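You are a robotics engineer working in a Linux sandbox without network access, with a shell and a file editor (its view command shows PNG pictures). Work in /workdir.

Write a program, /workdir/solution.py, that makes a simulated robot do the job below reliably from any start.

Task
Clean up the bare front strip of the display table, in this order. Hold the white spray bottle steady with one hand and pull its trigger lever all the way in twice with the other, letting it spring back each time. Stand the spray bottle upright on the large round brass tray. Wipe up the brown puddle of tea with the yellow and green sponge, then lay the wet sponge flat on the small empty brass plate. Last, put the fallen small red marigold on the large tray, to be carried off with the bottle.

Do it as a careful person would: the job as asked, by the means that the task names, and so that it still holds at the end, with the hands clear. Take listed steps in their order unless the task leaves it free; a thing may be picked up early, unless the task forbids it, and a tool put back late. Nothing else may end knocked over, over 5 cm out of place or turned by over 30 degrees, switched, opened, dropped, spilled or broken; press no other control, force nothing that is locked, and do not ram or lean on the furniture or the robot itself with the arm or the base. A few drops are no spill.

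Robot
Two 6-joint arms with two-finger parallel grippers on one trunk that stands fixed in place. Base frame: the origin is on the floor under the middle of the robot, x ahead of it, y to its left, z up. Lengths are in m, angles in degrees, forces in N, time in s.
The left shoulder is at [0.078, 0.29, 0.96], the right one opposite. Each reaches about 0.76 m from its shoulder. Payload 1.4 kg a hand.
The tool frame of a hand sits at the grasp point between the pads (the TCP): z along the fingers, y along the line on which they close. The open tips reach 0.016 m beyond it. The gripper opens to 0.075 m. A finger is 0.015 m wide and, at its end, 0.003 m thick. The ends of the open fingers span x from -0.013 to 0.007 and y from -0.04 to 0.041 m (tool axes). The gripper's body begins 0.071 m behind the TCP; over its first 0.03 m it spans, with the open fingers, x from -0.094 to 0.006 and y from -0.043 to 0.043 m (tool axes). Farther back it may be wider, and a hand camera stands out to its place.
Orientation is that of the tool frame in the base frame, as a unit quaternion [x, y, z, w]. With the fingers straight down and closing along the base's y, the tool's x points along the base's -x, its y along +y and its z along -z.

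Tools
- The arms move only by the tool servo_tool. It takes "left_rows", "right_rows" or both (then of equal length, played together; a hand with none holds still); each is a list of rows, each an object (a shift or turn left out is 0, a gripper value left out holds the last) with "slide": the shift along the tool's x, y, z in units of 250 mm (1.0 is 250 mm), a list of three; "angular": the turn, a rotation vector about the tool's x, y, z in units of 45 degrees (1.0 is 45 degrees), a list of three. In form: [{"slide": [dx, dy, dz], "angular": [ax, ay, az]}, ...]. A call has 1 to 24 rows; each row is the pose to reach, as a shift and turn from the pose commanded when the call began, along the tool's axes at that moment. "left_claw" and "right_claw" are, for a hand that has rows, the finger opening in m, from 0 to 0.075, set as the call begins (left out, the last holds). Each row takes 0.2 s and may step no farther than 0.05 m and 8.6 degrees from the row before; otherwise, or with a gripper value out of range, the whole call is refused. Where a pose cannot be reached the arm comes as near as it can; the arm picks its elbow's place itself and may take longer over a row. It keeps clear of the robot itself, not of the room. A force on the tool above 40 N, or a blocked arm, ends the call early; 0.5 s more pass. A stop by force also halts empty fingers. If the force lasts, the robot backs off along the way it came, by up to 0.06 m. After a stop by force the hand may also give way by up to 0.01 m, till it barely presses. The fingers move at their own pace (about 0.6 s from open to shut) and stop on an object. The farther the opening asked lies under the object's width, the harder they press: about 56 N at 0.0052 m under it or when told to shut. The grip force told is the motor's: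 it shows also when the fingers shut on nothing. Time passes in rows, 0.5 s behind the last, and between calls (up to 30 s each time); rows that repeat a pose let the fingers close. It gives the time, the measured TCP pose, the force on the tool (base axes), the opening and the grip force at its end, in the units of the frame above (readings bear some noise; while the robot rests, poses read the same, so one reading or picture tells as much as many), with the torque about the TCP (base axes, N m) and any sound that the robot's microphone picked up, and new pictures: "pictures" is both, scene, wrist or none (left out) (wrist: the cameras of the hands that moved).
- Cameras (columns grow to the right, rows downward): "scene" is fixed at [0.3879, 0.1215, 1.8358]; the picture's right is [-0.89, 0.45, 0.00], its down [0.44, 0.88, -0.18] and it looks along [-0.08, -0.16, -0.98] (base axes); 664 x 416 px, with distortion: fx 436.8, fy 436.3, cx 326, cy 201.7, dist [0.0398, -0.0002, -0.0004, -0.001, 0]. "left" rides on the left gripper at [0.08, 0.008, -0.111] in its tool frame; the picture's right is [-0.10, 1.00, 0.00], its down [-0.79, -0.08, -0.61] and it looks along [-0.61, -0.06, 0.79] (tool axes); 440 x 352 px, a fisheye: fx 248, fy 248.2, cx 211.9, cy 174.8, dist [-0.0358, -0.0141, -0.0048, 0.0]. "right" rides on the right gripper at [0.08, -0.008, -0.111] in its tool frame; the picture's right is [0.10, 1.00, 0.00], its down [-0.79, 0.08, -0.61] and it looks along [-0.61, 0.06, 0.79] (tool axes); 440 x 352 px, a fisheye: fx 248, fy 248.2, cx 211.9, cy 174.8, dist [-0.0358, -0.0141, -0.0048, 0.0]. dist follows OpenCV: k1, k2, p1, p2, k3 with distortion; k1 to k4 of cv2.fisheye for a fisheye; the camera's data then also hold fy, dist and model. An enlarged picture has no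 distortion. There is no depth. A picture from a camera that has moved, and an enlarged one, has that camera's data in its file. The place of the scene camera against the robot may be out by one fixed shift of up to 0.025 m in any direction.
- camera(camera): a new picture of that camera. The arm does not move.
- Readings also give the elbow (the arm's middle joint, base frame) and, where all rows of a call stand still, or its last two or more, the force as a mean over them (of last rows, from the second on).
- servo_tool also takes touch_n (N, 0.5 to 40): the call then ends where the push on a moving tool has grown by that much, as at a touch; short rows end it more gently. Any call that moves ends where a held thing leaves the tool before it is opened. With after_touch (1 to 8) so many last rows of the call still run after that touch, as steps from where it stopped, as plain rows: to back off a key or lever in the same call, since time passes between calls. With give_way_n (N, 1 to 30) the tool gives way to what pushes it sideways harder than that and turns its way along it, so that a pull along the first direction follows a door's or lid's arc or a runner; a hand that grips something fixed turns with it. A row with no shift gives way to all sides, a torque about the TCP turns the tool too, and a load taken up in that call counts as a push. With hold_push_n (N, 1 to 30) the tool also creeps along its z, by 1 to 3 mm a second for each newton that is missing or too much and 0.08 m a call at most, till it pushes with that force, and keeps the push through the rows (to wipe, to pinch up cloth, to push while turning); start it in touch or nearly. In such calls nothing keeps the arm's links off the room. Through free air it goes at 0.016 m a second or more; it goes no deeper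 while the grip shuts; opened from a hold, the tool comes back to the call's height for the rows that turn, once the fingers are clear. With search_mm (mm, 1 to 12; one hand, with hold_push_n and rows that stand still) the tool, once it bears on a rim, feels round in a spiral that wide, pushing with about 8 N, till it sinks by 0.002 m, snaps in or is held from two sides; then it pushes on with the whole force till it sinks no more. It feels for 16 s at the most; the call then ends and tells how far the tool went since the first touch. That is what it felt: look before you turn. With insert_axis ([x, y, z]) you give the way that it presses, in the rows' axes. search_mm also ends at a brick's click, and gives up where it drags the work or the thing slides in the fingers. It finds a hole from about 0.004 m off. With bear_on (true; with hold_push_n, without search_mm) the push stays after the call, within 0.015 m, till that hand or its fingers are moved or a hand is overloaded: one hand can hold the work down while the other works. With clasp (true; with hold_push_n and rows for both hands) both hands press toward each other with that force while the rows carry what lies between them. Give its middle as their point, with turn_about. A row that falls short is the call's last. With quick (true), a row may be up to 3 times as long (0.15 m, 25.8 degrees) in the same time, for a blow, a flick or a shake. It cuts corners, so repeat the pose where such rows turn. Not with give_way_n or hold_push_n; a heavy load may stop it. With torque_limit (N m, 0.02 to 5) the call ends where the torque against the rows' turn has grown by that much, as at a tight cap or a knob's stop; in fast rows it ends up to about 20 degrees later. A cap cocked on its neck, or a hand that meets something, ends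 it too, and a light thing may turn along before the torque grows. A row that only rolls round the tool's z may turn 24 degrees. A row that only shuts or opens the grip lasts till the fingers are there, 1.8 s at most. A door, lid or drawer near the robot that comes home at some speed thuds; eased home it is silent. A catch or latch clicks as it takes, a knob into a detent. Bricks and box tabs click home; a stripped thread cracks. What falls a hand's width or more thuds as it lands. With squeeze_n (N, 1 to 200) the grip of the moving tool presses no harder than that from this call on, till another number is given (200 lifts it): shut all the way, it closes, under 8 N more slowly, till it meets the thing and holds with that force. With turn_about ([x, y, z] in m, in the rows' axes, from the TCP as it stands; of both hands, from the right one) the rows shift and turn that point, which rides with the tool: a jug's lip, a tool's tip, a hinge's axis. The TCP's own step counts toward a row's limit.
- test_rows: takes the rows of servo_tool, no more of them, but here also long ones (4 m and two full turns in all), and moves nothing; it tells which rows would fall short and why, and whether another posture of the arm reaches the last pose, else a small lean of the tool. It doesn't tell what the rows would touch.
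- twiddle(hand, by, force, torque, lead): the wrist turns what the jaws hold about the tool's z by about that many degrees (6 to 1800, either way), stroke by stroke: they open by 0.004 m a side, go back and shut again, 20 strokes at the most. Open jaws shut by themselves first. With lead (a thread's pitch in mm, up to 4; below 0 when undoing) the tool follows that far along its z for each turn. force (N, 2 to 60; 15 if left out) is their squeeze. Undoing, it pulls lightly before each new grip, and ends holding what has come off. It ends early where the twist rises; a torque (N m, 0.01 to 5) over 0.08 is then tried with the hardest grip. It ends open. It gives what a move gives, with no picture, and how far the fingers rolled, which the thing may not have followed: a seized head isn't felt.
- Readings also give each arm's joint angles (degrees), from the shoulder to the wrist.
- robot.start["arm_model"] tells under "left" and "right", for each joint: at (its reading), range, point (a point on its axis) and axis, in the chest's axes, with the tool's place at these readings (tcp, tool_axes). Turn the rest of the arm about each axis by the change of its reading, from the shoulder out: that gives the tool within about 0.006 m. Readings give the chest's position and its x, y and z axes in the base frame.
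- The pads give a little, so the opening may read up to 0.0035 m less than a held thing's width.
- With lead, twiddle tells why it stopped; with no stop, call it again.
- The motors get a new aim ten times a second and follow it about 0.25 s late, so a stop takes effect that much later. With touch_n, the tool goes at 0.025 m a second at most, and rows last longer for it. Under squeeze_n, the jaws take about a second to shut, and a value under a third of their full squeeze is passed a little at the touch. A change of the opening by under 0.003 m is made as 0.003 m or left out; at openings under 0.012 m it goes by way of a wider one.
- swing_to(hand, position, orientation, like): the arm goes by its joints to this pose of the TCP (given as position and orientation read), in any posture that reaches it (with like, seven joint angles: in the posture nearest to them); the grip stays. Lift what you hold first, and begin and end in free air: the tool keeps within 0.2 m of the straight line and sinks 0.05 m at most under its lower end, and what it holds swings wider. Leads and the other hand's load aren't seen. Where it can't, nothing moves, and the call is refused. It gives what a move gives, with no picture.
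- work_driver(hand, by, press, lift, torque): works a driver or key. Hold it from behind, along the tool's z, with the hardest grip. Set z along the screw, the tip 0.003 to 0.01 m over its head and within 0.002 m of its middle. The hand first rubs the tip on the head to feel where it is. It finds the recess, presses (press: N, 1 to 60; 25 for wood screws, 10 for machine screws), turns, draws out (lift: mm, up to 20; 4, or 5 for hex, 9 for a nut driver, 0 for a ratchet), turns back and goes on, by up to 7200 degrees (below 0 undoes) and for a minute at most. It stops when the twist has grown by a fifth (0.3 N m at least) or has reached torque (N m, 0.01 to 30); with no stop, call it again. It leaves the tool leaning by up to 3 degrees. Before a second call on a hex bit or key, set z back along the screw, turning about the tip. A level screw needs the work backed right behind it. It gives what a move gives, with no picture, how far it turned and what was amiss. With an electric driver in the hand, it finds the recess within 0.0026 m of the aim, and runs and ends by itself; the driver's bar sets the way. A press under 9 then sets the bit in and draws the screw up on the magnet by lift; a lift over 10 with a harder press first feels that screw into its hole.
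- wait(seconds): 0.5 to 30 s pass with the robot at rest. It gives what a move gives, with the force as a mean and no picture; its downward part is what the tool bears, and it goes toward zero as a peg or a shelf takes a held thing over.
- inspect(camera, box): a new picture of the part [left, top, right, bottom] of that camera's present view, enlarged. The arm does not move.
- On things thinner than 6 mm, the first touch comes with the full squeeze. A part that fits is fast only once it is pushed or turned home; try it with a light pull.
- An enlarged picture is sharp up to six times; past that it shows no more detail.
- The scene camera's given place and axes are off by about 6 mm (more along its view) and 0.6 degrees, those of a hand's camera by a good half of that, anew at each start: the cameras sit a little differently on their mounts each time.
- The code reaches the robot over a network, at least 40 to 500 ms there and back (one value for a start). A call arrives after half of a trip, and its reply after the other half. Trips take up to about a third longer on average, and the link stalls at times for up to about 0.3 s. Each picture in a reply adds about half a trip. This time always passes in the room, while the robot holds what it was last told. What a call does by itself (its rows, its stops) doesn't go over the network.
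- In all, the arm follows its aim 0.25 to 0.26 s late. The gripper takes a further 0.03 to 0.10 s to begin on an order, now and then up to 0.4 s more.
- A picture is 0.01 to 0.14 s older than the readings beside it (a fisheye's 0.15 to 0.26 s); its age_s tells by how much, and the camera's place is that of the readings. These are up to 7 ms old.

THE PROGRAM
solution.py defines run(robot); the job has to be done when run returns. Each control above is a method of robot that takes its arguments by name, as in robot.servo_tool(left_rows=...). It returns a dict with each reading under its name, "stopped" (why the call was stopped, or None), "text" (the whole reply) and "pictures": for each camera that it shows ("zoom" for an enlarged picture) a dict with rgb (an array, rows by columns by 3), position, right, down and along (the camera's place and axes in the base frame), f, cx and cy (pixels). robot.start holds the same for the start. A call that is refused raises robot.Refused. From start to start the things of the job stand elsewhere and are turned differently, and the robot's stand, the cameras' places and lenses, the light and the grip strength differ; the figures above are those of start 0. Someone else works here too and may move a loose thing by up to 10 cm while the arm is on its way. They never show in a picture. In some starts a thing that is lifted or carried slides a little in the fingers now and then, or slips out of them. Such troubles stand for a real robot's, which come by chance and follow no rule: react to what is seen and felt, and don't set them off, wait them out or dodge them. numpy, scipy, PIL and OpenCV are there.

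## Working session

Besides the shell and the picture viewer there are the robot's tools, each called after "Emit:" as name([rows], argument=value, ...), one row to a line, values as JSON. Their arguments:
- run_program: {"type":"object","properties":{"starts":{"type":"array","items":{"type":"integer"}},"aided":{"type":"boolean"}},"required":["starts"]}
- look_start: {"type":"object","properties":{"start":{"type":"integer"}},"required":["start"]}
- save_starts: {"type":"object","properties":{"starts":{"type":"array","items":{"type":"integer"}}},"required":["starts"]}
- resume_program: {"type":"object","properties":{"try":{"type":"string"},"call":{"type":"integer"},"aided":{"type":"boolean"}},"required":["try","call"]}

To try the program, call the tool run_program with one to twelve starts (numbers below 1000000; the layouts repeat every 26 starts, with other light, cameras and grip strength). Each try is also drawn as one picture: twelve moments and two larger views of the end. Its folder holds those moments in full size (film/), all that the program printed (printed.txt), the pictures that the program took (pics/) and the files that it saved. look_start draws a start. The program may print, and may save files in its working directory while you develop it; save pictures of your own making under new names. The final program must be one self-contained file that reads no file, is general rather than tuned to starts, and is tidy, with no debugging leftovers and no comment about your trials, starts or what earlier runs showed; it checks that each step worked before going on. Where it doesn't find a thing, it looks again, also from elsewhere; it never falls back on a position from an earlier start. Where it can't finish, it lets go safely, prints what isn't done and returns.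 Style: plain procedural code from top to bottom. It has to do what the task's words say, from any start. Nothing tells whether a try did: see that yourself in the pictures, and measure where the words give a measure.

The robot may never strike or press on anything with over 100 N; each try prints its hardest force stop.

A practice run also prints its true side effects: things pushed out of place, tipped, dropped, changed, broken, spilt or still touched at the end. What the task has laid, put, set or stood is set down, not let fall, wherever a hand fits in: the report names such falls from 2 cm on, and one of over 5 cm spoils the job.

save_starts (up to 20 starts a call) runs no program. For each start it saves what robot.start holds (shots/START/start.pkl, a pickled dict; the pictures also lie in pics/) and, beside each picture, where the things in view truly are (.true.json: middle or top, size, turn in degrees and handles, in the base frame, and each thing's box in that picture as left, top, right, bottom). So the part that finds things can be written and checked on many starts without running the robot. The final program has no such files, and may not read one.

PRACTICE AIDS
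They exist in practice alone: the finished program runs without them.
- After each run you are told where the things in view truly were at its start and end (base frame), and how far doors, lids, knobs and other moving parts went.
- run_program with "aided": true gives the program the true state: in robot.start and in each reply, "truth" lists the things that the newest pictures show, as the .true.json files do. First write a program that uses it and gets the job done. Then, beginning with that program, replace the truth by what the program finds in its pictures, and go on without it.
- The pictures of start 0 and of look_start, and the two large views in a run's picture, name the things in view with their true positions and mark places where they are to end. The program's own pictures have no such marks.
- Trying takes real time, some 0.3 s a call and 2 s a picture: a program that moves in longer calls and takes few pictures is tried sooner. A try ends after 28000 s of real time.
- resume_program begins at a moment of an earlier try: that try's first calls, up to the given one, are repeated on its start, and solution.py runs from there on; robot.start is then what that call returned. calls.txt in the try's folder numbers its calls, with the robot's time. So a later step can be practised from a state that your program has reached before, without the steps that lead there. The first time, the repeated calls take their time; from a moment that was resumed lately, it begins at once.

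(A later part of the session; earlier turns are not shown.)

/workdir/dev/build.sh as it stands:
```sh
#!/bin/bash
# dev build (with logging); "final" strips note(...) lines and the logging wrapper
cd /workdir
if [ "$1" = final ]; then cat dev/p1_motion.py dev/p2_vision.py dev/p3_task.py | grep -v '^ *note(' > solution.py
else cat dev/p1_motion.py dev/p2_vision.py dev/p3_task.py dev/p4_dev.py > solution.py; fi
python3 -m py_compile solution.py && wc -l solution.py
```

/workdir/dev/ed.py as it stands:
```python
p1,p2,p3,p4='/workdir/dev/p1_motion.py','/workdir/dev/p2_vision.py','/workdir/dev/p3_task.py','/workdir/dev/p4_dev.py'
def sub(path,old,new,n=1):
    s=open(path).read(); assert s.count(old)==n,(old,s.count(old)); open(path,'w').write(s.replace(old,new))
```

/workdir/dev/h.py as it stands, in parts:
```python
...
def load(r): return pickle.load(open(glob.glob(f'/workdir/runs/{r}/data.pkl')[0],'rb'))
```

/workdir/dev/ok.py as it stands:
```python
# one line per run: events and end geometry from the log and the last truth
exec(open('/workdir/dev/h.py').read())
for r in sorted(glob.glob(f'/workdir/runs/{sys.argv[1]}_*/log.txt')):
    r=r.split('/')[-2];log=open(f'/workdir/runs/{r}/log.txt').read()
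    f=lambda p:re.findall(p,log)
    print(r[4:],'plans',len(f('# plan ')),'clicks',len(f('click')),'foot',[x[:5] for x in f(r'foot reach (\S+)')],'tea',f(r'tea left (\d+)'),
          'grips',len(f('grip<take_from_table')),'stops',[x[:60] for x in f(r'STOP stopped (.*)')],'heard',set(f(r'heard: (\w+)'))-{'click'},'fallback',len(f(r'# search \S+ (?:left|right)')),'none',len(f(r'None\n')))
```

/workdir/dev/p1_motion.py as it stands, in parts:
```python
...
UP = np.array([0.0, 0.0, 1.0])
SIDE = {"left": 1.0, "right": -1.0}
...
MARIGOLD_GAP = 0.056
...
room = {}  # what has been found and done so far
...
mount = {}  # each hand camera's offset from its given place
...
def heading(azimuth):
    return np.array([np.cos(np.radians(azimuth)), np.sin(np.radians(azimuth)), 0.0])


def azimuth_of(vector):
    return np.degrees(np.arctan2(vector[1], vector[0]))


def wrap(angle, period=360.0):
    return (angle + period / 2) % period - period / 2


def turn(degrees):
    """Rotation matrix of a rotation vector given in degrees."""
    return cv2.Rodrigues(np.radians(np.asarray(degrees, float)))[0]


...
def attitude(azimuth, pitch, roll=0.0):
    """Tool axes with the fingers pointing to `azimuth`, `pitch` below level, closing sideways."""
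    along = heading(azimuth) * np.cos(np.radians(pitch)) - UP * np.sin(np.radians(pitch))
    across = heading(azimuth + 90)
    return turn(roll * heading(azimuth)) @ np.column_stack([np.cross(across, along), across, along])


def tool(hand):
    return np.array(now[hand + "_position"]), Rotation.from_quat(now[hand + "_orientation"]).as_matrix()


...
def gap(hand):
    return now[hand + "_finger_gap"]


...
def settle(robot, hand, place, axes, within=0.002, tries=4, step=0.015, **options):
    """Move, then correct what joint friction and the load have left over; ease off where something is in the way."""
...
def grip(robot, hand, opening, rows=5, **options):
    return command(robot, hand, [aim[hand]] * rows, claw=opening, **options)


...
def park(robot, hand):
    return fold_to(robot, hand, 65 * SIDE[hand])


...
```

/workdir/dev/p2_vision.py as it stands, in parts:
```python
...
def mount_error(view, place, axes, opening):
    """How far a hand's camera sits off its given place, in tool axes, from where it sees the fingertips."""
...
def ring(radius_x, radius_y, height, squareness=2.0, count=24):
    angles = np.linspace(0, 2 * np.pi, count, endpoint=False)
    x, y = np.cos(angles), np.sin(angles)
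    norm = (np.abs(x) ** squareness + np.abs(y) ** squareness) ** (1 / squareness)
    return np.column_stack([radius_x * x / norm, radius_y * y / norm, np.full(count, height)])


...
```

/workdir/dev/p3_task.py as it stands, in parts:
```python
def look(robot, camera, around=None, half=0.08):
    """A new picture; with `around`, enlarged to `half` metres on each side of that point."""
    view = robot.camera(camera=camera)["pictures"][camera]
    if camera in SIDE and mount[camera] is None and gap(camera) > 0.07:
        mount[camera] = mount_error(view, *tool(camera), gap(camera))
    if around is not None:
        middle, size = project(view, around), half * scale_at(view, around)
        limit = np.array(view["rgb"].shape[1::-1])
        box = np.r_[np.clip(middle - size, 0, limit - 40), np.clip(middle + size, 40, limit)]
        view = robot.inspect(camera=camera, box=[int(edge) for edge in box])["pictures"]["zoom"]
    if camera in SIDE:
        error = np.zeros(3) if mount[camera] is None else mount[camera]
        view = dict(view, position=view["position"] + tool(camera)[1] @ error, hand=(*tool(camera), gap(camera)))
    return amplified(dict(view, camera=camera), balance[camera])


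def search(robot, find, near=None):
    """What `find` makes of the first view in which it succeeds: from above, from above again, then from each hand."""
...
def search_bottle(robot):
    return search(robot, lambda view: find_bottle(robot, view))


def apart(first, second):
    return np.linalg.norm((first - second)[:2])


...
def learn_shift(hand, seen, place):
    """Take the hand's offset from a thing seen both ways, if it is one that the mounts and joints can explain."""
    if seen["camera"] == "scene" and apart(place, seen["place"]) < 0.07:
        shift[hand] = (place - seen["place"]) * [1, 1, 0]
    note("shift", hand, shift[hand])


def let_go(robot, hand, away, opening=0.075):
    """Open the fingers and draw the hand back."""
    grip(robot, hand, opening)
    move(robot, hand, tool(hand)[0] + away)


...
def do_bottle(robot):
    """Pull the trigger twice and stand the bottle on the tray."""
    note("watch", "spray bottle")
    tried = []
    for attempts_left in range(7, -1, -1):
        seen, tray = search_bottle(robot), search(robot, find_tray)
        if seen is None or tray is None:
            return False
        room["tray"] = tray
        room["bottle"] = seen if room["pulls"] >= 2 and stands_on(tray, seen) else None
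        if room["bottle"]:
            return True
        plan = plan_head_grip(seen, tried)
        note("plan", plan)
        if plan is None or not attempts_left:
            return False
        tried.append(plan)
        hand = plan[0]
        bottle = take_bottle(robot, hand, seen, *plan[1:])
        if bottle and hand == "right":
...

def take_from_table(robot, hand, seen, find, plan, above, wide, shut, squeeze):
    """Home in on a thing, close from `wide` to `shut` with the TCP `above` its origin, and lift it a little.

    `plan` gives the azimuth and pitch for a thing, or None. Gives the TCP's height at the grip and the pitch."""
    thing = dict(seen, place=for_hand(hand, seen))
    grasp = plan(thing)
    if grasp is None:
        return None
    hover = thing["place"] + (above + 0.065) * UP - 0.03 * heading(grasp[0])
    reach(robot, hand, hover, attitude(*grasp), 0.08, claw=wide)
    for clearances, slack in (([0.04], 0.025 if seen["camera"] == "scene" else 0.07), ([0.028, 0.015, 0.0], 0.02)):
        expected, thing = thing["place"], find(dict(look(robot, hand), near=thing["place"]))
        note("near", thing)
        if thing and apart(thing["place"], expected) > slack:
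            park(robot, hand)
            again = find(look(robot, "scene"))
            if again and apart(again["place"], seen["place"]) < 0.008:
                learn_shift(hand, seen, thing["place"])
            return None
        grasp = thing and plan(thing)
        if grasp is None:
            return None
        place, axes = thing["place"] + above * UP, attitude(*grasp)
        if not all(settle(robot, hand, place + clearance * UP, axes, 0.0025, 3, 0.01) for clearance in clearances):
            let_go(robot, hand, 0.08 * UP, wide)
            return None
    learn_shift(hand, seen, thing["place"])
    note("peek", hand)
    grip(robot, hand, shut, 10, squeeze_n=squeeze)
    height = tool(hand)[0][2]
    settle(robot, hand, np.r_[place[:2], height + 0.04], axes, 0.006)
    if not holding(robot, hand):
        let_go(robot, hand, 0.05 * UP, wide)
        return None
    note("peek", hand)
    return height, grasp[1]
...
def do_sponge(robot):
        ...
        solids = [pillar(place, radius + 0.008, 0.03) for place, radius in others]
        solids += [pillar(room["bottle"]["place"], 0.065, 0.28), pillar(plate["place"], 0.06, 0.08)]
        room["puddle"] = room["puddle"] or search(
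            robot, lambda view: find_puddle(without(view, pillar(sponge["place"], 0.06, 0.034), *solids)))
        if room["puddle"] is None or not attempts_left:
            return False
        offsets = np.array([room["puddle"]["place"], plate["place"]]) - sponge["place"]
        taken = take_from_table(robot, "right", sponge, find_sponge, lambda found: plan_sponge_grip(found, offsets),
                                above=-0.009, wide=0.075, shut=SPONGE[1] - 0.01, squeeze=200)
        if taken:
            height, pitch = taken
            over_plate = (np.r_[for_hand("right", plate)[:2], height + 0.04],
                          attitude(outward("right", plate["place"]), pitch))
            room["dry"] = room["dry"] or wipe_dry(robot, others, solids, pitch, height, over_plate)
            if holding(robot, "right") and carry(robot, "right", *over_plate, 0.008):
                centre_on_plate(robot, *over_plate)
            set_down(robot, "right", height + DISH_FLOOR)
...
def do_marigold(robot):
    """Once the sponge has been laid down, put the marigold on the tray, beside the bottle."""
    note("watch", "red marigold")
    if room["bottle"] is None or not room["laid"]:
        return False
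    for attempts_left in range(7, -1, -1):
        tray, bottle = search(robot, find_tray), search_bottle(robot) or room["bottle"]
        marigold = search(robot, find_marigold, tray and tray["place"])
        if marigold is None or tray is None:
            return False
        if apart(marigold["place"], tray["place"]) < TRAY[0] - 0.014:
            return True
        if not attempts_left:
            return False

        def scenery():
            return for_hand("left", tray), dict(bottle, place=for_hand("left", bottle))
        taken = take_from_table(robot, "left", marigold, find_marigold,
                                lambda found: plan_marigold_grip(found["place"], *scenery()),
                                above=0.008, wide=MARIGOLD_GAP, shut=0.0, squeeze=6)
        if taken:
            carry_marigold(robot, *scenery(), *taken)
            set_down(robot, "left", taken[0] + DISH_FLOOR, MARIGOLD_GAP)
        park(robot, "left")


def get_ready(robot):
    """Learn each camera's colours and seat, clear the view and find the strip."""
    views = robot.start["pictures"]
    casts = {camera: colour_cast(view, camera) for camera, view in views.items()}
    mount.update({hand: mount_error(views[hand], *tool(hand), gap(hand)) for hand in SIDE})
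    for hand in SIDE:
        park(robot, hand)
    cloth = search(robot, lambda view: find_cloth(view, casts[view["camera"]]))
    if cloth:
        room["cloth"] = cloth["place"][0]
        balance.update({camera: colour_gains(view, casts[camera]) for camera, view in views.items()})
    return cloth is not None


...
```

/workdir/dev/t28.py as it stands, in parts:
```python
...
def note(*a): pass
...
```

View /workdir/dev/v.png

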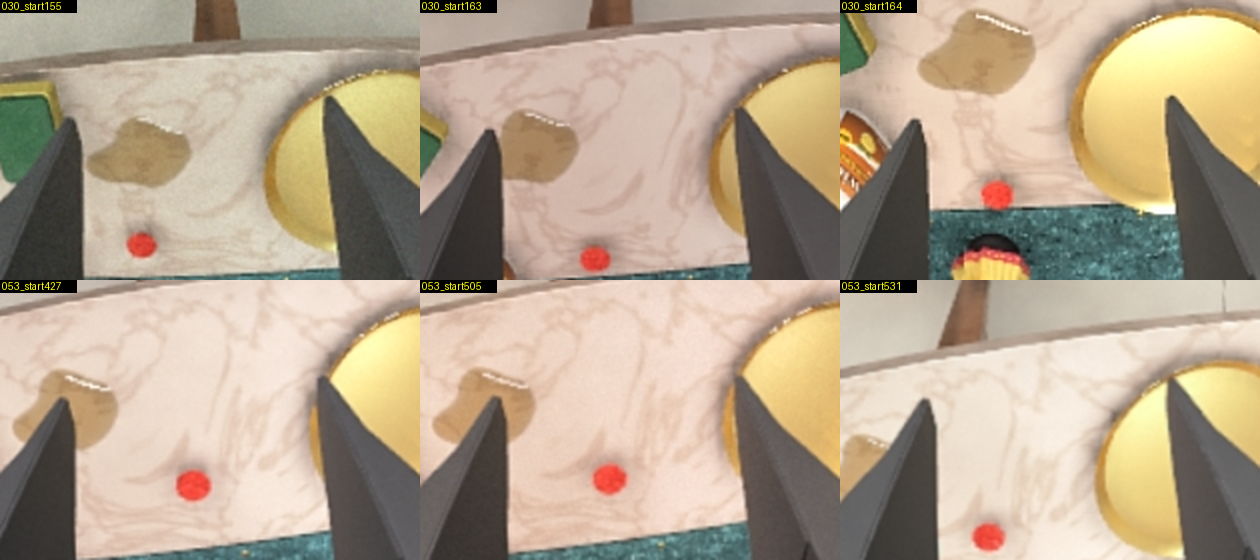

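```bash
cd /workdir && python3 - <<'E'
exec(open('/workdir/dev/ed.py').read())
sub(p3,'''and gap(camera) > 0.07:''','''and gap(camera) > 0.05:''')
sub(p3,'''    for hand in SIDE:
        park(robot, hand)
    cloth = search''','''    for hand in SIDE:
        park(robot, hand)
        if mount[hand] is None:
            look(robot, hand)
        note("mount", hand, mount[hand], mount_error(robot.camera(camera=hand)["pictures"][hand], *tool(hand), gap(hand)))
    cloth = search''')
sub(p3,'''def take_from_table(robot, hand, seen, find, plan, above, wide, shut, squeeze):
    """Home in on a thing, close from `wide` to `shut` with the TCP `above` its origin, and lift it a little.
''','''def take_from_table(robot, hand, seen, find, plan, offset, wide, shut, squeeze):
    """Home in on a thing, close from `wide` to `shut` with the TCP at `offset` from its origin, and lift it a little.
''')
sub(p3,'''    hover = thing["place"] + (above + 0.065) * UP - 0.03 * heading(grasp[0])''','''    hover = thing["place"] + offset + 0.065 * UP - 0.03 * heading(grasp[0])''')
sub(p3,'''([0.028, 0.015, 0.0], 0.02)):''','''([0.028, 0.014], 0.02)):''')
sub(p3,'''        place, axes = thing["place"] + above * UP, attitude(*grasp)
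''','''        place, axes = thing["place"] + offset, attitude(*grasp)
''')
sub(p3,'''    learn_shift(hand, seen, thing["place"])
    note("peek", hand)
    grip(robot, hand, shut, 10, squeeze_n=squeeze)
''','''    learn_shift(hand, seen, thing["place"])
    closer = find(dict(look(robot, hand), near=thing["place"]))
    note("closer", closer and closer["place"] - thing["place"])
    if closer and apart(closer["place"], thing["place"]) < 0.015:
        place[:2] = (closer["place"] + offset)[:2]
    if not settle(robot, hand, place, axes, 0.0025, 3, 0.01):
        let_go(robot, hand, 0.08 * UP, wide)
        return None
    note("peek", hand)
    grip(robot, hand, shut, 10, squeeze_n=squeeze)
''')
sub(p3,'''above=-0.009, wide=0.075''','''offset=-0.009 * UP, wide=0.075''')
sub(p3,'''        return False
    for attempts_left in range(7, -1, -1):
        tray, bottle = search(robot, find_tray), search_bottle(robot) or room["bottle"]
''','''        return False
    offset, missed = 0.008 * UP, None
    for attempts_left in range(7, -1, -1):
        tray, bottle = search(robot, find_tray), search_bottle(robot) or room["bottle"]
''')
sub(p3,'''        if not attempts_left:
            return False

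        def scenery():''','''        if not attempts_left:
            return False
        if missed and 0.006 < apart(marigold["place"], missed["place"]) < 0.03:  # squeezed out: aim more to that side
            offset = offset + 0.004 * heading(azimuth_of(marigold["place"] - missed["place"]))

        def scenery():''')
sub(p3,'''                                above=0.008, wide=MARIGOLD_GAP, shut=0.0, squeeze=6)
        if taken:
''','''                                offset, wide=MARIGOLD_GAP, shut=0.0, squeeze=6)
        missed = None if taken else marigold
        if taken:
''')
E
dev/build.sh; grep -h 'shift left\|shift right' runs/053_start502/log.txt; grep -n 'candidate\|foot reach\|search <lambda>\|T:spray' runs/053_start502/log.txt | sed -n '/lead_bottle<carry/,$p' | head -5; grep -A22 '# goal' runs/053_start502/log.txt | cut -c1-200
```

```text
1490 solution.py
   # shift left [ 0.0163  0.0246 -0.    ]
   # shift right [-0.0052  0.0113  0.    ]
   # shift left [ 0.002   0.0119 -0.    ]
   # goal [0.4981 0.2908 0.9619] -35.64
52 lead_bottle<carry_to_tray l n24 at [0.5032 0.2859 1.0389] err [-20.2   8.4 -45.3] sag [-17   3 -54] az -35.9 p 24.7 r 1.9 F [-2.5, -2.0, -9.9] gap 0.0238 53.1
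53 note<lead_bottle camera scene T:spray [0.487, 0.299, 0.924] y145.0 t4 z0.785 trig -0.0
54 look<carry_to_tray camera scene T:spray [0.487, 0.299, 0.924] y145.0 t4 z0.785 trig -0.0
   # tray again {place=[0.4795 0.2572 0.7701] yaw=-4.244e-06 lean=[-0.  0.] match=0.7591}
55 lead_bottle<carry_to_tray l n18 at [0.5056 0.2859 1.0051] err [36.7 -0.8 56.4] sag [1 0 7] az -36.1 p 24.5 r 1.9 F [-0.4, -1.4, -0.8] gap 0.0238 52.9
56 note<lead_bottle camera scene T:spray [0.491, 0.299, 0.891] y145.0 t4 z0.752 trig -0.0
   # release [ 0.1789 -0.7666 -0.0147] [0.5026 0.2914 0.7471]
57 grip<let_go l n5 at [0.5058 0.2869 1.005 ] err [ 0.2  1.  -0.1] sag [1 1 7] az -35.9 p 24.5 r 2.1 F [-1.6, -0.5, 0.3] gap 0.0747 0.1
58 let_go<release_bottle l n6 at [0.4198 0.3544 1.0023] err [ 2.6  2.3 -1.8] sag [4 4 4] az -35.6 p 25.0 r 2.2 F [3.7, 1.0, 1.6] gap 0.0747 0.1
59 fold_to<park l n15 at [0.1445 0.4892 1.0693] err [-4.2 -1.1 -0.7] sag [-4 -1 -1] az 64.9 p 60.4 r 0.3 F [1.2, -3.2, -3.9] gap 0.0747 0.1
60 look<search camera scene T:spray [0.502, 0.299, 0.889] y144.0 t0 z0.754 trig -0.0
61 look<find_bottle camera scene T:spray [0.502, 0.299, 0.889] y144.0 t0 z0.754 trig -0.0
   # candidate None
63 look<find_bottle camera scene T:spray [0.502, 0.299, 0.889] y144.0 t0 z0.754 trig -0.0
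   # candidate None
65 look<find_bottle camera scene T:spray [0.502, 0.299, 0.889] y144.0 t0 z0.754 trig -0.0
   # candidate None
   # search <lambda> scene None
67 look<search camera scene T:spray [0.502, 0.299, 0.889] y144.0 t0 z0.754 trig -0.0
68 look<find_bottle camera scene T:spray [0.502, 0.299, 0.889] y144.0 t0 z0.754 trig -0.0
   # candidate None
70 look<find_bottle camera scene T:spray [0.502, 0.299, 0.889] y144.0 t0 z0.754 trig -0.0
```

```bash
cd /workdir && cat > dev/t65.py <<'E'
exec(open('/workdir/dev/h.py').read())
R=[]
for f in sorted(glob.glob('/workdir/runs/*/log.txt')):
    r=f.split('/')[-2]
    if int(r[:3])<int(sys.argv[1]) or int(r[:3]) in (40,41,43,44,45): continue
    t=open(f).read(); m=re.search(r'let_go<release_bottle l.*\n.*park.*\n(\d+) look<search camera scene T:spray \[\S+ (\S+), 0.889\]',t)
    if not m: continue
    d=next(d for d in load(r) if d['tag'].startswith(m[1]+' '))
    T={x['name']:x for x in d['truth']};b,tr_=T['spray bottle'],T['large brass tray']
    off=np.array(b['centre'])-tr_['centre'];yaw=wrap(b['yaw']+30,180)-30
    foot=ring(0.053,0.029,0,2.6)@turn(UP*b['yaw']).T+off
    R.append((round(1000*np.hypot(foot[:,0],foot[:,1]).max()),r[4:],int(r[9:])%26,round(1000*off@heading(yaw)),round(1000*off@heading(yaw+90))))
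R.sort(reverse=True);print(len(R),R[:10]);A=np.array([x[3:] for x in R]);print(A.mean(0),A.std(0))
E
python3 dev/t65.py 26
```

```text
94 [(91, 'start427', 11, -20, -44), (90, 'start131', 1, 36, -5), (87, 'start261', 1, 34, -1), (87, 'start175', 19, 32, -13), (82, 'start502', 8, 2, 48), (81, 'start202', 20, -22, 24), (80, 'start142', 12, -19, 27), (79, 'start164', 8, 5, 43), (78, 'start450', 8, -8, 38), (77, 'start427', 11, 19, -22)]
[-0.13  7.99] [10.65 16.25]
```

Emit:
run_program(starts=[505,427,155,163,557,509,510,511,512,513,514,515], aided=true)

```text
start 505: the program ran to its end; ended at 236 s after 155 calls; force stops 0; side effects: none; picture: runs/054_start505/film.png
truly, at the start (base frame, m): spray bottle middle [0.583, -0.057, 0.885], turned -178.0 degrees; spray bottle trigger middle [0.62, -0.055, 0.975], turned to -0.0 degrees (shut 0.0, open 20.0); large brass tray middle [0.494, 0.349, 0.76], turned -172.0 degrees; sponge middle [0.455, -0.109, 0.766]; empty brass plate middle [0.478, -0.334, 0.758], turned 114.0 degrees; red marigold middle [0.537, 0.125, 0.762], turned 38.0 degrees; yellow sari doll middle [0.697, 0.001, 0.841], turned 90.0 degrees
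truly, at the end (base frame, m): spray bottle middle [0.503, 0.334, 0.889], turned 161.0 degrees; spray bottle trigger middle [0.537, 0.322, 0.979], turned to -0.0 degrees (shut 0.0, open 20.0); large brass tray middle [0.494, 0.349, 0.76], turned -172.0 degrees; sponge middle [0.481, -0.335, 0.77]; empty brass plate middle [0.478, -0.334, 0.758], turned 114.0 degrees; red marigold middle [0.466, 0.269, 0.766], turned 129.0 degrees
truly, parts that move: spray bottle trigger turns from 0 (shut) to 20 (open) degrees: -0 at the start, -0 to 20 on the way, -0 at the end; rose-frocked doll rider turns from -70 (shut) to 70 (open) degrees: -0 at the start, -0 to -0 on the way, -0 at the end; canopy tassel turns from -60 (shut) to 60 (open) degrees: 0 at the start, 0 to 0 on the way, 0 at the end; canopy tassel turns from -60 (shut) to 60 (open) degrees: 0 at the start, 0 to 0 on the way, 0 at the end; swing switch turns from 0 (shut) to 24 (open) degrees: -0 at the start, -0 to -0 on the way, -0 at the end; blue-frocked doll rider turns from -70 (shut) to 70 (open) degrees: -0 at the start, -0 to -0 on the way, -0 at the end; canopy tassel turns from -60 (shut) to 60 (open) degrees: 0 at the start, 0 to 0 on the way, 0 at the end; canopy tassel turns from -60 (shut) to 60 (open) degrees: 0 at the start, 0 to 0 on the way, 0 at the end
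The whole job is done.

start 427: the program ran to its end; ended at 207 s after 163 calls; force stops 0; side effects: none; picture: runs/054_start427/film.png
truly, at the start (base frame, m): spray bottle middle [0.583, -0.057, 0.885], turned -178.0 degrees; spray bottle trigger middle [0.62, -0.055, 0.975], turned to -0.0 degrees (shut 0.0, open 20.0); large brass tray middle [0.494, 0.349, 0.76], turned -172.0 degrees; sponge middle [0.455, -0.109, 0.766]; empty brass plate middle [0.478, -0.334, 0.758], turned 114.0 degrees; red marigold middle [0.537, 0.125, 0.762], turned 38.0 degrees; yellow sari doll middle [0.697, 0.001, 0.841], turned 90.0 degrees
truly, at the end (base frame, m): spray bottle middle [0.491, 0.33, 0.889], turned 157.0 degrees; spray bottle trigger middle [0.525, 0.316, 0.979], turned to -0.0 degrees (shut 0.0, open 20.0); large brass tray middle [0.495, 0.351, 0.76], turned -172.0 degrees; sponge middle [0.482, -0.333, 0.77]; empty brass plate middle [0.478, -0.334, 0.758], turned 114.0 degrees; red marigold middle [0.509, 0.427, 0.766], turned 40.0 degrees
truly, parts that move: spray bottle trigger turns from 0 (shut) to 20 (open) degrees: -0 at the start, -0 to 20 on the way, -0 at the end; rose-frocked doll rider turns from -70 (shut) to 70 (open) degrees: -0 at the start, -0 to -0 on the way, -0 at the end; canopy tassel turns from -60 (shut) to 60 (open) degrees: 0 at the start, 0 to 0 on the way, 0 at the end; canopy tassel turns from -60 (shut) to 60 (open) degrees: 0 at the start, 0 to 0 on the way, 0 at the end; swing switch turns from 0 (shut) to 24 (open) degrees: -0 at the start, -0 to -0 on the way, -0 at the end; blue-frocked doll rider turns from -70 (shut) to 70 (open) degrees: -0 at the start, -0 to -0 on the way,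 -0 at the end; canopy tassel turns from -60 (shut) to 60 (open) degrees: 0 at the start, 0 to 0 on the way, 0 at the end; umbrella ride canopy turns from 0 (shut) to 360 (open) degrees: -0 at the start, -0 to -0 on the way, -0 at the end
The whole job is done.

start 155: the program ran to its end; ended at 269 s after 220 calls; force stops 0; side effects: none; picture: runs/054_start155/film.png
truly, at the start (base frame, m): spray bottle middle [0.578, -0.109, 0.885], turned -160.0 degrees; spray bottle trigger middle [0.613, -0.097, 0.975], turned to -0.0 degrees (shut 0.0, open 20.0); large brass tray middle [0.475, 0.253, 0.76], turned -64.0 degrees; sponge middle [0.406, -0.076, 0.766]; empty brass plate middle [0.553, -0.313, 0.758], turned 35.0 degrees; red marigold middle [0.563, 0.007, 0.762], turned 142.0 degrees
truly, at the end (base frame, m): spray bottle middle [0.48, 0.27, 0.889], turned 143.0 degrees; spray bottle trigger middle [0.509, 0.248, 0.979], turned to -0.0 degrees (shut 0.0, open 20.0); large brass tray middle [0.475, 0.253, 0.76], turned -65.0 degrees; sponge middle [0.554, -0.314, 0.77]; empty brass plate middle [0.553, -0.313, 0.758], turned 35.0 degrees; red marigold middle [0.434, 0.187, 0.766], turned -122.0 degrees
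truly, parts that move: spray bottle trigger turns from 0 (shut) to 20 (open) degrees: -0 at the start, -0 to 20 on the way, -0 at the end; swing switch turns from 0 (shut) to 24 (open) degrees: -0 at the start, -0 to -0 on the way, -0 at the end; umbrella switch turns from 0 (shut) to 24 (open) degrees: -0 at the start, -0 to -0 on the way, -0 at the end; canopy tassel turns from -60 (shut) to 60 (open) degrees: 0 at the start, 0 to 0 on the way, 0 at the end; rose-frocked doll rider turns from -70 (shut) to 70 (open) degrees: -0 at the start, -0 to -0 on the way, -0 at the end; blue-frocked doll rider turns from -70 (shut) to 70 (open) degrees: -0 at the start, -0 to -0 on the way, -0 at the end; canopy tassel turns from -60 (shut) to 60 (open) degrees: 0 at the start, 0 to 0 on the way, 0 at the end; umbrella ride canopy turns from 0 (shut) to 360 (open) degrees: -0 at the start, -0 to -0 on the way, -0 at the end
The whole job is done.

start 163: the program ran to its end; ended at 240 s after 188 calls; force stops 0; side effects: none; picture: runs/054_start163/film.png
truly, at the start (base frame, m): spray bottle middle [0.585, -0.014, 0.885], turned -160.0 degrees; spray bottle trigger middle [0.62, -0.002, 0.975], turned to -0.0 degrees (shut 0.0, open 20.0); large brass tray middle [0.489, 0.353, 0.76], turned -178.0 degrees; sponge middle [0.402, -0.05, 0.766]; empty brass plate middle [0.494, -0.235, 0.758], turned -177.0 degrees; red marigold middle [0.591, 0.116, 0.762], turned -50.0 degrees
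truly, at the end (base frame, m): spray bottle middle [0.5, 0.366, 0.889], turned 157.0 degrees; large brass tray middle [0.489, 0.353, 0.76], turned -178.0 degrees; sponge middle [0.503, -0.232, 0.77]; empty brass plate middle [0.494, -0.235, 0.758], turned -177.0 degrees; red marigold middle [0.459, 0.273, 0.766], turned 38.0 degrees
truly, parts that move: spray bottle trigger turns from 0 (shut) to 20 (open) degrees: -0 at the start, -0 to 20 on the way, -0 at the end; swing switch turns from 0 (shut) to 24 (open) degrees: -0 at the start, -0 to -0 on the way, -0 at the end; umbrella switch turns from 0 (shut) to 24 (open) degrees: -0 at the start, -0 to -0 on the way, -0 at the end; rose-frocked doll rider turns from -70 (shut) to 70 (open) degrees: -0 at the start, -0 to -0 on the way, -0 at the end; canopy tassel turns from -60 (shut) to 60 (open) degrees: 0 at the start, 0 to 0 on the way, 0 at the end; canopy tassel turns from -60 (shut) to 60 (open) degrees: 0 at the start, 0 to 0 on the way, 0 at the end; blue-frocked doll rider turns from -70 (shut) to 70 (open) degrees: -0 at the start, -0 to -0 on the way, -0 at the end; canopy tassel turns from -60 (shut) to 60 (open) degrees: 0 at the start, 0 to 0 on the way, 0 at the end
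The whole job is done.

start 557: the program ran to its end; ended at 191 s after 162 calls; force stops 0; side effects: none; picture: runs/054_start557/film.png
truly, at the start (base frame, m): spray bottle middle [0.583, -0.057, 0.885], turned -178.0 degrees; spray bottle trigger middle [0.62, -0.055, 0.975], turned to -0.0 degrees (shut 0.0, open 20.0); large brass tray middle [0.494, 0.349, 0.76], turned -172.0 degrees; sponge middle [0.455, -0.109, 0.766]; empty brass plate middle [0.478, -0.334, 0.758], turned 114.0 degrees; red marigold middle [0.537, 0.125, 0.762], turned 38.0 degrees; yellow sari doll middle [0.697, 0.001, 0.841], turned 90.0 degrees
truly, at the end (base frame, m): spray bottle middle [0.498, 0.332, 0.889], turned 157.0 degrees; spray bottle trigger middle [0.531, 0.318, 0.979], turned to -0.0 degrees (shut 0.0, open 20.0); large brass tray middle [0.495, 0.351, 0.76], turned -172.0 degrees; sponge middle [0.479, -0.333, 0.77]; empty brass plate middle [0.478, -0.334, 0.758], turned 114.0 degrees; red marigold middle [0.521, 0.425, 0.766], turned 43.0 degrees
truly, parts that move: spray bottle trigger turns from 0 (shut) to 20 (open) degrees: -0 at the start, -0 to 20 on the way, -0 at the end; rose-frocked doll rider turns from -70 (shut) to 70 (open) degrees: -0 at the start, -0 to -0 on the way, -0 at the end; swing switch turns from 0 (shut) to 24 (open) degrees: -0 at the start, -0 to -0 on the way, -0 at the end; canopy tassel turns from -60 (shut) to 60 (open) degrees: 0 at the start, 0 to 0 on the way, 0 at the end; blue-frocked doll rider turns from -70 (shut) to 70 (open) degrees: -0 at the start, -0 to -0 on the way, -0 at the end; umbrella ride canopy turns from 0 (shut) to 360 (open) degrees: -0 at the start, -0 to -0 on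 the way, -0 at the end; blonde doll's right arm turns from 0 (shut) to 130 (open) degrees: 61.5 at the start, 61.5 to 61.5 on the way, 61.5 at the end; blonde doll's left arm turns from 0 (shut) to 130 (open) degrees: 6 at the start, 6 to 6 on the way, 6 at the end
The whole job is done.

start 509: the program ran to its end; ended at 182 s after 156 calls; force stops 0; side effects: none; picture: runs/054_start509/film.png
truly, at the start (base frame, m): spray bottle middle [0.481, -0.067, 0.885], turned 163.0 degrees; spray bottle trigger middle [0.516, -0.078, 0.975], turned to -0.0 degrees (shut 0.0, open 20.0); large brass tray middle [0.404, 0.353, 0.76], turned 74.0 degrees; sponge middle [0.355, -0.055, 0.766]; empty brass plate middle [0.469, -0.267, 0.758], turned -22.0 degrees; red marigold middle [0.538, 0.06, 0.762], turned 41.0 degrees; carousel switch middle [0.674, -0.429, 0.802], turned to -0.0 degrees (shut 0.0, open 24.0); yellow sari doll middle [0.662, 0.051, 0.841], turned 90.0 degrees; umbrella switch middle [0.674, -0.382, 0.802], turned to -0.0 degrees (shut 0.0, open 24.0); lights switch middle [0.675, -0.476, 0.802], turned to 24.0 degrees (shut 0.0, open 24.0)
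truly, at the end (base frame, m): spray bottle middle [0.416, 0.354, 0.889], turned 163.0 degrees; spray bottle trigger middle [0.451, 0.344, 0.979], turned to -0.0 degrees (shut 0.0, open 20.0); large brass tray middle [0.404, 0.353, 0.76], turned 74.0 degrees; sponge middle [0.473, -0.268, 0.77]; empty brass plate middle [0.469, -0.267, 0.758], turned -22.0 degrees; red marigold middle [0.374, 0.277, 0.766], turned 137.0 degrees
truly, parts that move: spray bottle trigger turns from 0 (shut) to 20 (open) degrees: -0 at the start, -0 to 20 on the way, -0 at the end; carousel switch turns from 0 (shut) to 24 (open) degrees: -0 at the start, -0 to -0 on the way, -0 at the end; umbrella switch turns from 0 (shut) to 24 (open) degrees: -0 at the start, -0 to -0 on the way, -0 at the end; lights switch turns from 0 (shut) to 24 (open) degrees: 24 at the start, 24 to 24 on the way, 24 at the end; swing switch turns from 0 (shut) to 24 (open) degrees: -0 at the start, -0 to -0 on the way, -0 at the end; canopy tassel turns from -60 (shut) to 60 (open) degrees: 0 at the start, 0 to 0 on the way, 0 at the end; canopy tassel turns from -60 (shut) to 60 (open) degrees: 0 at the start, 0 to 0 on the way, 0 at the end; canopy tassel turns from -60 (shut) to 60 (open) degrees: 0 at the start, 0 to 0 on the way, 0 at the end
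The whole job is done.

start 510: the program ran to its end; ended at 190 s after 169 calls; force stops 0; side effects: none; picture: runs/054_start510/film.png
truly, at the start (base frame, m): spray bottle middle [0.556, -0.072, 0.885], turned -64.0 degrees; spray bottle trigger middle [0.54, -0.039, 0.975], turned to -0.0 degrees (shut 0.0, open 20.0); large brass tray middle [0.484, 0.291, 0.76], turned -79.0 degrees; sponge middle [0.438, -0.114, 0.766]; empty brass plate middle [0.453, -0.252, 0.758], turned 176.0 degrees; red marigold middle [0.574, 0.05, 0.762], turned -124.0 degrees
truly, at the end (base frame, m): spray bottle middle [0.486, 0.312, 0.889], turned -33.0 degrees; spray bottle trigger middle [0.456, 0.332, 0.979], turned to -0.0 degrees (shut 0.0, open 20.0); large brass tray middle [0.484, 0.291, 0.76], turned -79.0 degrees; sponge middle [0.457, -0.25, 0.77]; empty brass plate middle [0.453, -0.252, 0.758], turned 176.0 degrees; red marigold middle [0.452, 0.223, 0.766], turned -38.0 degrees
truly, parts that move: spray bottle trigger turns from 0 (shut) to 20 (open) degrees: -0 at the start, -0 to 20 on the way, -0 at the end; blue-frocked doll rider turns from -70 (shut) to 70 (open) degrees: -0 at the start, -0 to -0 on the way, -0 at the end; rose-frocked doll rider turns from -70 (shut) to 70 (open) degrees: -0 at the start, -0 to -0 on the way, -0 at the end; canopy tassel turns from -60 (shut) to 60 (open) degrees: 0 at the start, 0 to 0 on the way, 0 at the end; umbrella ride canopy turns from 0 (shut) to 360 (open) degrees: -0 at the start, -0 to -0 on the way, -0 at the end; swing switch turns from 0 (shut) to 24 (open) degrees: -0 at the start, -0 to -0 on the way, -0 at the end; blonde doll's right arm turns from 0 (shut)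 to 130 (open) degrees: 61.5 at the start, 61.5 to 61.5 on the way, 61.5 at the end; umbrella switch turns from 0 (shut) to 24 (open) degrees: -0 at the start, -0 to -0 on the way, -0 at the end
The whole job is done.

start 511: the program ran to its end; ended at 269 s after 171 calls; force stops 0; side effects: none; picture: runs/054_start511/film.png
truly, at the start (base frame, m): spray bottle middle [0.529, -0.022, 0.885], turned -5.0 degrees; spray bottle trigger middle [0.492, -0.019, 0.975], turned to -0.0 degrees (shut 0.0, open 20.0); large brass tray middle [0.393, 0.281, 0.76], turned -8.0 degrees; sponge middle [0.349, -0.099, 0.766]; empty brass plate middle [0.441, -0.254, 0.758], turned -170.0 degrees; red marigold middle [0.479, 0.06, 0.762], turned -166.0 degrees; yellow sari doll middle [0.66, 0.001, 0.841], turned 90.0 degrees; small potted plant middle [0.641, -0.214, 0.825], turned -90.0 degrees; umbrella switch middle [0.674, -0.432, 0.802], turned to -0.0 degrees (shut 0.0, open 24.0)
truly, at the end (base frame, m): spray bottle middle [0.399, 0.298, 0.889], turned -34.0 degrees; large brass tray middle [0.393, 0.281, 0.76], turned -8.0 degrees; sponge middle [0.444, -0.255, 0.77]; empty brass plate middle [0.441, -0.254, 0.758], turned -170.0 degrees; red marigold middle [0.364, 0.204, 0.766], turned -76.0 degrees
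truly, parts that move: spray bottle trigger turns from 0 (shut) to 20 (open) degrees: -0 at the start, -0 to 20 on the way, -0 at the end; umbrella switch turns from 0 (shut) to 24 (open) degrees: -0 at the start, -0 to -0 on the way, -0 at the end; canopy tassel turns from -60 (shut) to 60 (open) degrees: 0 at the start, 0 to 0 on the way, 0 at the end; rose-frocked doll rider turns from -70 (shut) to 70 (open) degrees: -0 at the start, -0 to -0 on the way, -0 at the end; blue-frocked doll rider turns from -70 (shut) to 70 (open) degrees: -0 at the start, -0 to -0 on the way, -0 at the end; canopy tassel turns from -60 (shut) to 60 (open) degrees: 0 at the start, 0 to 0 on the way, 0 at the end; canopy tassel turns from -60 (shut) to 60 (open) degrees: 0 at the start, 0 to 0 on the way, 0 at the end; umbrella ride canopy turns from 0 (shut) to 360 (open) degrees: -0 at the start, -0 to -0 on the way, -0 at the end
The whole job is done.

start 512: the program ran to its end; ended at 241 s after 197 calls; force stops 0; side effects: none; picture: runs/054_start512/film.png
truly, at the start (base frame, m): spray bottle middle [0.576, -0.085, 0.885], turned -22.0 degrees; spray bottle trigger middle [0.542, -0.072, 0.975], turned to -0.0 degrees (shut 0.0, open 20.0); large brass tray middle [0.49, 0.208, 0.76], turned 83.0 degrees; sponge middle [0.405, -0.168, 0.766]; empty brass plate middle [0.499, -0.36, 0.758], turned -151.0 degrees; red marigold middle [0.609, 0.0, 0.762], turned -111.0 degrees
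truly, at the end (base frame, m): spray bottle middle [0.499, 0.223, 0.889], turned -42.0 degrees; large brass tray middle [0.49, 0.208, 0.76], turned 83.0 degrees; sponge middle [0.503, -0.36, 0.77]; empty brass plate middle [0.499, -0.36, 0.758], turned -151.0 degrees; red marigold middle [0.464, 0.133, 0.766], turned -40.0 degrees
truly, parts that move: spray bottle trigger turns from 0 (shut) to 20 (open) degrees: -0 at the start, -0 to 20 on the way, -0 at the end; canopy tassel turns from -60 (shut) to 60 (open) degrees: 0 at the start, 0 to 0 on the way, 0 at the end; canopy tassel turns from -60 (shut) to 60 (open) degrees: 0 at the start, 0 to 0 on the way, 0 at the end; rose-frocked doll rider turns from -70 (shut) to 70 (open) degrees: -0 at the start, -0 to -0 on the way, -0 at the end; blue-frocked doll rider turns from -70 (shut) to 70 (open) degrees: -0 at the start, -0 to -0 on the way, -0 at the end; umbrella ride canopy turns from 0 (shut) to 360 (open) degrees: -0 at the start, -0 to -0 on the way, -0 at the end; canopy tassel turns from -60 (shut) to 60 (open) degrees: 0 at the start, 0 to 0 on the way, 0 at the end; swing switch turns from 0 (shut) to 24 (open) degrees: -0 at the start, -0 to -0 on the way, -0 at the end
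The whole job is done.

start 513: the program ran to its end; ended at 317 s after 200 calls; force stops 0; side effects: none; picture: runs/054_start513/film.png
truly, at the start (base frame, m): spray bottle middle [0.53, -0.043, 0.885], turned -96.0 degrees; spray bottle trigger middle [0.534, -0.006, 0.975], turned to -0.0 degrees (shut 0.0, open 20.0); large brass tray middle [0.444, 0.339, 0.76], turned 3.0 degrees; sponge middle [0.337, -0.084, 0.766]; empty brass plate middle [0.424, -0.258, 0.758], turned 142.0 degrees; red marigold middle [0.491, 0.076, 0.762], turned -175.0 degrees; carousel switch middle [0.674, -0.429, 0.802], turned to -0.0 degrees (shut 0.0, open 24.0); umbrella switch middle [0.674, -0.382, 0.802], turned to -0.0 degrees (shut 0.0, open 24.0); lights switch middle [0.675, -0.476, 0.802], turned to 24.0 degrees (shut 0.0, open 24.0)
truly, at the end (base frame, m): spray bottle middle [0.445, 0.335, 0.889], turned 160.0 degrees; spray bottle trigger middle [0.48, 0.323, 0.979], turned to -0.0 degrees (shut 0.0, open 20.0); large brass tray middle [0.444, 0.339, 0.76], turned 3.0 degrees; sponge middle [0.427, -0.258, 0.77]; empty brass plate middle [0.424, -0.258, 0.758], turned 142.0 degrees; red marigold middle [0.418, 0.255, 0.766], turned -80.0 degrees
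truly, parts that move: spray bottle trigger turns from 0 (shut) to 20 (open) degrees: -0 at the start, -0 to 20 on the way, -0 at the end; carousel switch turns from 0 (shut) to 24 (open) degrees: -0 at the start, -0 to -0 on the way, -0 at the end; umbrella switch turns from 0 (shut) to 24 (open) degrees: -0 at the start, -0 to -0 on the way, -0 at the end; lights switch turns from 0 (shut) to 24 (open) degrees: 24 at the start, 24 to 24 on the way, 24 at the end; swing switch turns from 0 (shut) to 24 (open) degrees: -0 at the start, -0 to -0 on the way, -0 at the end; blonde doll's left arm turns from 0 (shut) to 130 (open) degrees: 6 at the start, 6 to 6 on the way, 6 at the end; blonde doll's right arm turns from 0 (shut) to 130 (open) degrees: 61.5 at the start, 61.5 to 61.5 on the way, 61.5 at the end; rose-frocked doll rider turns from -70 (shut) to 70 (open) degrees: -0 at the start, -0 to -0 on the way, -0 at the end
The whole job is done.

start 514: the program ran to its end; ended at 322 s after 211 calls; force stops 0; side effects: none; picture: runs/054_start514/film.png
truly, at the start (base frame, m): spray bottle middle [0.551, -0.076, 0.885], turned 69.0 degrees; spray bottle trigger middle [0.538, -0.111, 0.975], turned to -0.0 degrees (shut 0.0, open 20.0); large brass tray middle [0.487, 0.266, 0.76], turned 174.0 degrees; sponge middle [0.402, -0.11, 0.766]; empty brass plate middle [0.501, -0.312, 0.758], turned 133.0 degrees; red marigold middle [0.539, 0.062, 0.762], turned -37.0 degrees
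truly, at the end (base frame, m): spray bottle middle [0.504, 0.288, 0.889], turned -34.0 degrees; spray bottle trigger middle [0.474, 0.308, 0.979], turned to -0.0 degrees (shut 0.0, open 20.0); large brass tray middle [0.489, 0.265, 0.76], turned 176.0 degrees; sponge middle [0.5, -0.312, 0.77]; empty brass plate middle [0.501, -0.312, 0.758], turned 133.0 degrees; red marigold middle [0.45, 0.204, 0.766], turned 39.0 degrees
truly, parts that move: spray bottle trigger turns from 0 (shut) to 20 (open) degrees: -0 at the start, -0 to 20 on the way, -0 at the end; swing switch turns from 0 (shut) to 24 (open) degrees: -0 at the start, -0 to -0 on the way, -0 at the end; umbrella switch turns from 0 (shut) to 24 (open) degrees: -0 at the start, -0 to -0 on the way, -0 at the end; carousel switch turns from 0 (shut) to 24 (open) degrees: -0 at the start, -0 to -0 on the way, -0 at the end; lights switch turns from 0 (shut) to 24 (open) degrees: 24 at the start, 24 to 24 on the way, 24 at the end; rose-frocked doll rider turns from -70 (shut) to 70 (open) degrees: -0 at the start, -0 to -0 on the way, -0 at the end; blue-frocked doll rider turns from -70 (shut) to 70 (open) degrees: -0 at the start, -0 to -0 on the way, -0 at the end; umbrella ride canopy turns from 0 (shut) to 360 (open) degrees: -0 at the start, -0 to -0 on the way, -0 at the end
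The whole job is done.

start 515: the program ran to its end; ended at 200 s after 155 calls; force stops 0; side effects: none; picture: runs/054_start515/film.png
truly, at the start (base frame, m): spray bottle middle [0.601, -0.006, 0.885], turned 102.0 degrees; large brass tray middle [0.462, 0.255, 0.76], turned -94.0 degrees; sponge middle [0.41, -0.266, 0.766]; empty brass plate middle [0.569, -0.297, 0.758], turned 103.0 degrees; red marigold middle [0.561, 0.101, 0.762], turned -81.0 degrees
truly, at the end (base frame, m): spray bottle middle [0.474, 0.253, 0.889], turned 144.0 degrees; large brass tray middle [0.462, 0.255, 0.76], turned -94.0 degrees; sponge middle [0.57, -0.297, 0.77]; empty brass plate middle [0.569, -0.297, 0.758], turned 103.0 degrees; red marigold middle [0.406, 0.189, 0.766], turned -26.0 degrees
truly, parts that move: rose-frocked doll rider turns from -70 (shut) to 70 (open) degrees: -0 at the start, -0 to -0 on the way, -0 at the end; purple-frocked doll's right arm turns from 0 (shut) to 130 (open) degrees: 2 at the start, 2 to 2 on the way, 2 at the end; blue-frocked doll rider turns from -70 (shut) to 70 (open) degrees: -0 at the start, -0 to -0 on the way, -0 at the end; umbrella ride canopy turns from 0 (shut) to 360 (open) degrees: -0 at the start, -0 to -0 on the way, -0 at the end; black-hatted doll rider turns from -70 (shut) to 70 (open) degrees: 0 at the start, 0 to 0 on the way, 0 at the end; canopy tassel turns from -60 (shut) to 60 (open) degrees: -0 at the start, -0 to -0 on the way, -0 at the end; canopy tassel turns from -60 (shut) to 60 (open) degrees: -0 at the start, -0 to -0 on the way, -0 at the end; floral-frocked doll rider turns from -70 (shut) to 70 (open) degrees: -0 at the start, -0 to -0 on the way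, -0 at the end
The whole job is done.
```

```bash
cd /workdir; python3 dev/ok.py 054 | cut -c1-200; for r in runs/054_*; do echo $r $(grep -h '# mount left' $r/log.txt | cut -c16-) '|' $(grep -h '# mount right' $r/log.txt | cut -c17-); done; for r in runs/054_*; do echo ${r:14} $(grep -h '# closer' $r/log.txt | cut -c12-); done; python3 dev/t63.py 54 | tail -4
```

```text
start155 plans 2 clicks 2 foot ['0.066', '0.066'] tea ['35', '0'] grips 2 stops [] heard set() fallback 0 none 0
start163 plans 2 clicks 2 foot ['0.060', '0.060'] tea ['0'] grips 2 stops [] heard set() fallback 0 none 0
start427 plans 1 clicks 2 foot ['0.061', '0.061'] tea ['0'] grips 2 stops [] heard set() fallback 0 none 0
start505 plans 1 clicks 2 foot ['0.064', '0.064'] tea ['0'] grips 2 stops [] heard set() fallback 0 none 0
start509 plans 1 clicks 2 foot ['0.061', '0.061'] tea ['0'] grips 2 stops [] heard set() fallback 0 none 0
start510 plans 1 clicks 2 foot ['0.067', '0.067'] tea ['0'] grips 2 stops [] heard set() fallback 0 none 0
start511 plans 1 clicks 2 foot ['0.063', '0.062'] tea ['0'] grips 2 stops [] heard set() fallback 0 none 1
start512 plans 2 clicks 2 foot ['0.281', '0.059', '0.059'] tea ['0'] grips 2 stops ['in row 15 (left hand): the held thing left the tool; the com'] heard set() fallback 0 none 0
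start513 plans 2 clicks 2 foot ['0.056', '0.056'] tea ['141', '0'] grips 2 stops [] heard set() fallback 0 none 1
start514 plans 2 clicks 2 foot ['0.068', '0.068'] tea ['33', '0'] grips 2 stops [] heard set() fallback 0 none 1
start515 plans 1 clicks 2 foot ['0.059', '0.059'] tea ['0'] grips 2 stops [] heard set() fallback 0 none 0
start557 plans 1 clicks 2 foot ['0.063', '0.063'] tea ['0'] grips 2 stops [] heard set() fallback 0 none 0
runs/054_start155 [-0.0014 0.001 -0.0003] [-0.0015 0.001 -0.0003] | [ 0.0005 -0.0005 -0.0013] [ 0.0006 -0.0005 -0.0017]
runs/054_start163 [ 0.0043 0.0037 -0.0034] [ 0.0043 0.0036 -0.0034] | [-0.0076 -0.0015 -0.0026] [-0.0079 -0.0014 -0.0023]
runs/054_start427 [-0.0017 0.0033 -0.0001] [-0.0019 0.0031 -0.0002] | [-0.0015 0.0065 0.0045] [-0.0007 0.0069 0.0044]
runs/054_start505 [ 0.003 0.0028 -0.0082] [ 0.003 0.0028 -0.0084] | [ 0.0043 0.0022 -0.0047] [ 0.0044 0.0026 -0.0049]
runs/054_start509 [-0.0012 -0.0019 -0.0018] [-0.0013 -0.0012 -0.0019] | [-0.0017 0.0009 -0.0055] [-0.0019 0.001 -0.005 ]
runs/054_start510 [-0.002 -0.0007 -0.0021] [-0.0024 -0.0012 -0.0015] | [ 0.0013 0.0019 -0.006 ] [ 0.0015 0.0014 -0.0061]
runs/054_start511 [ 0.0004 -0.0008 -0.0018] None | [ 0.0003 -0.0022 -0.0015] [ 0.0009 -0.0022 -0.0015]
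runs/054_start512 [ 0.0039 0.0047 -0.0054] [ 0.0042 0.0038 -0.0052] | [-0.0046 0.0008 -0.0005] [-0.0046 0.0008 -0.0003]
runs/054_start513 [-0.0027 0.0002 0.0013] None | [-0.0013 -0.002 0.001 ] [-0.0013 -0.0021 0.0008]
runs/054_start514 None None | [-0.0013 0.0044 0.0045] [-0.0013 0.0044 0.0045]
runs/054_start515 [-0.0022 -0.0036 0.0012] [-0.0022 -0.0025 0.0011] | [-0.0009 0.0005 -0.0062] [-0.0003 0.0002 -0.0063]
runs/054_start557 [0.002 0.0017 0.0002] [0.0015 0.0016 0.0006] | [-0.0014 0.0037 0.0011] [-0.0002 0.0039 0.0009]
155 [-0.0003 -0.0009 -0.0012] [ 0.005 -0.0029 -0.0004]
163 [-0.0005 -0.0016 -0.0032] [ 0.0057 -0.0017 -0.0019]
427 [ 0.0004 -0.0003 -0.0016] [-0.0003 0.001 -0.0015]
505 [ 0. 0.0003 -0.0013] [-0.0004 0.0001 -0.0013]
509 [-0.0003 0.0001 -0.0012] [ 0.0019 -0.0004 -0.0004]
510 [-0.0003 -0.0016 -0.0021] [ 0.0042 -0.0048 0.0003]
511 [-0.0003 0.0005 -0.0013] [ 0.0043 -0.0031 -0.0004]
512 [-0.0005 -0.0012 -0.0015] [ 0.0035 -0.0027 0.0019]
513 [-0.0003 0.0008 -0.0014] [ 0.003 -0.0037 -0.002 ]
514 [ 0.0006 0.0021 -0.0015] [ 0.0061 -0.0018 -0.0014]
515 [ 0.0007 0.0015 -0.0007] [ 0.0029 -0.0015 0.001 ]
557 [ 0.0004 -0.0002 -0.0016] [ 0.0003 0.0012 -0.0016]
-4.2 -12.3 [11.1  6.7] 054_start510 49.9 7 0.023 0.023 [ 8.6  0.2 -1.8] [-2.  -0.7 -2.1]
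12 12 [ 0.9 -7.9  4.5  6.7] [2.8 2.  3.2 1. ] [[ -3.9 -11.8   0.4   5.1]
 [  5.4  -5.5  10.6   8.3]]
miss []
```

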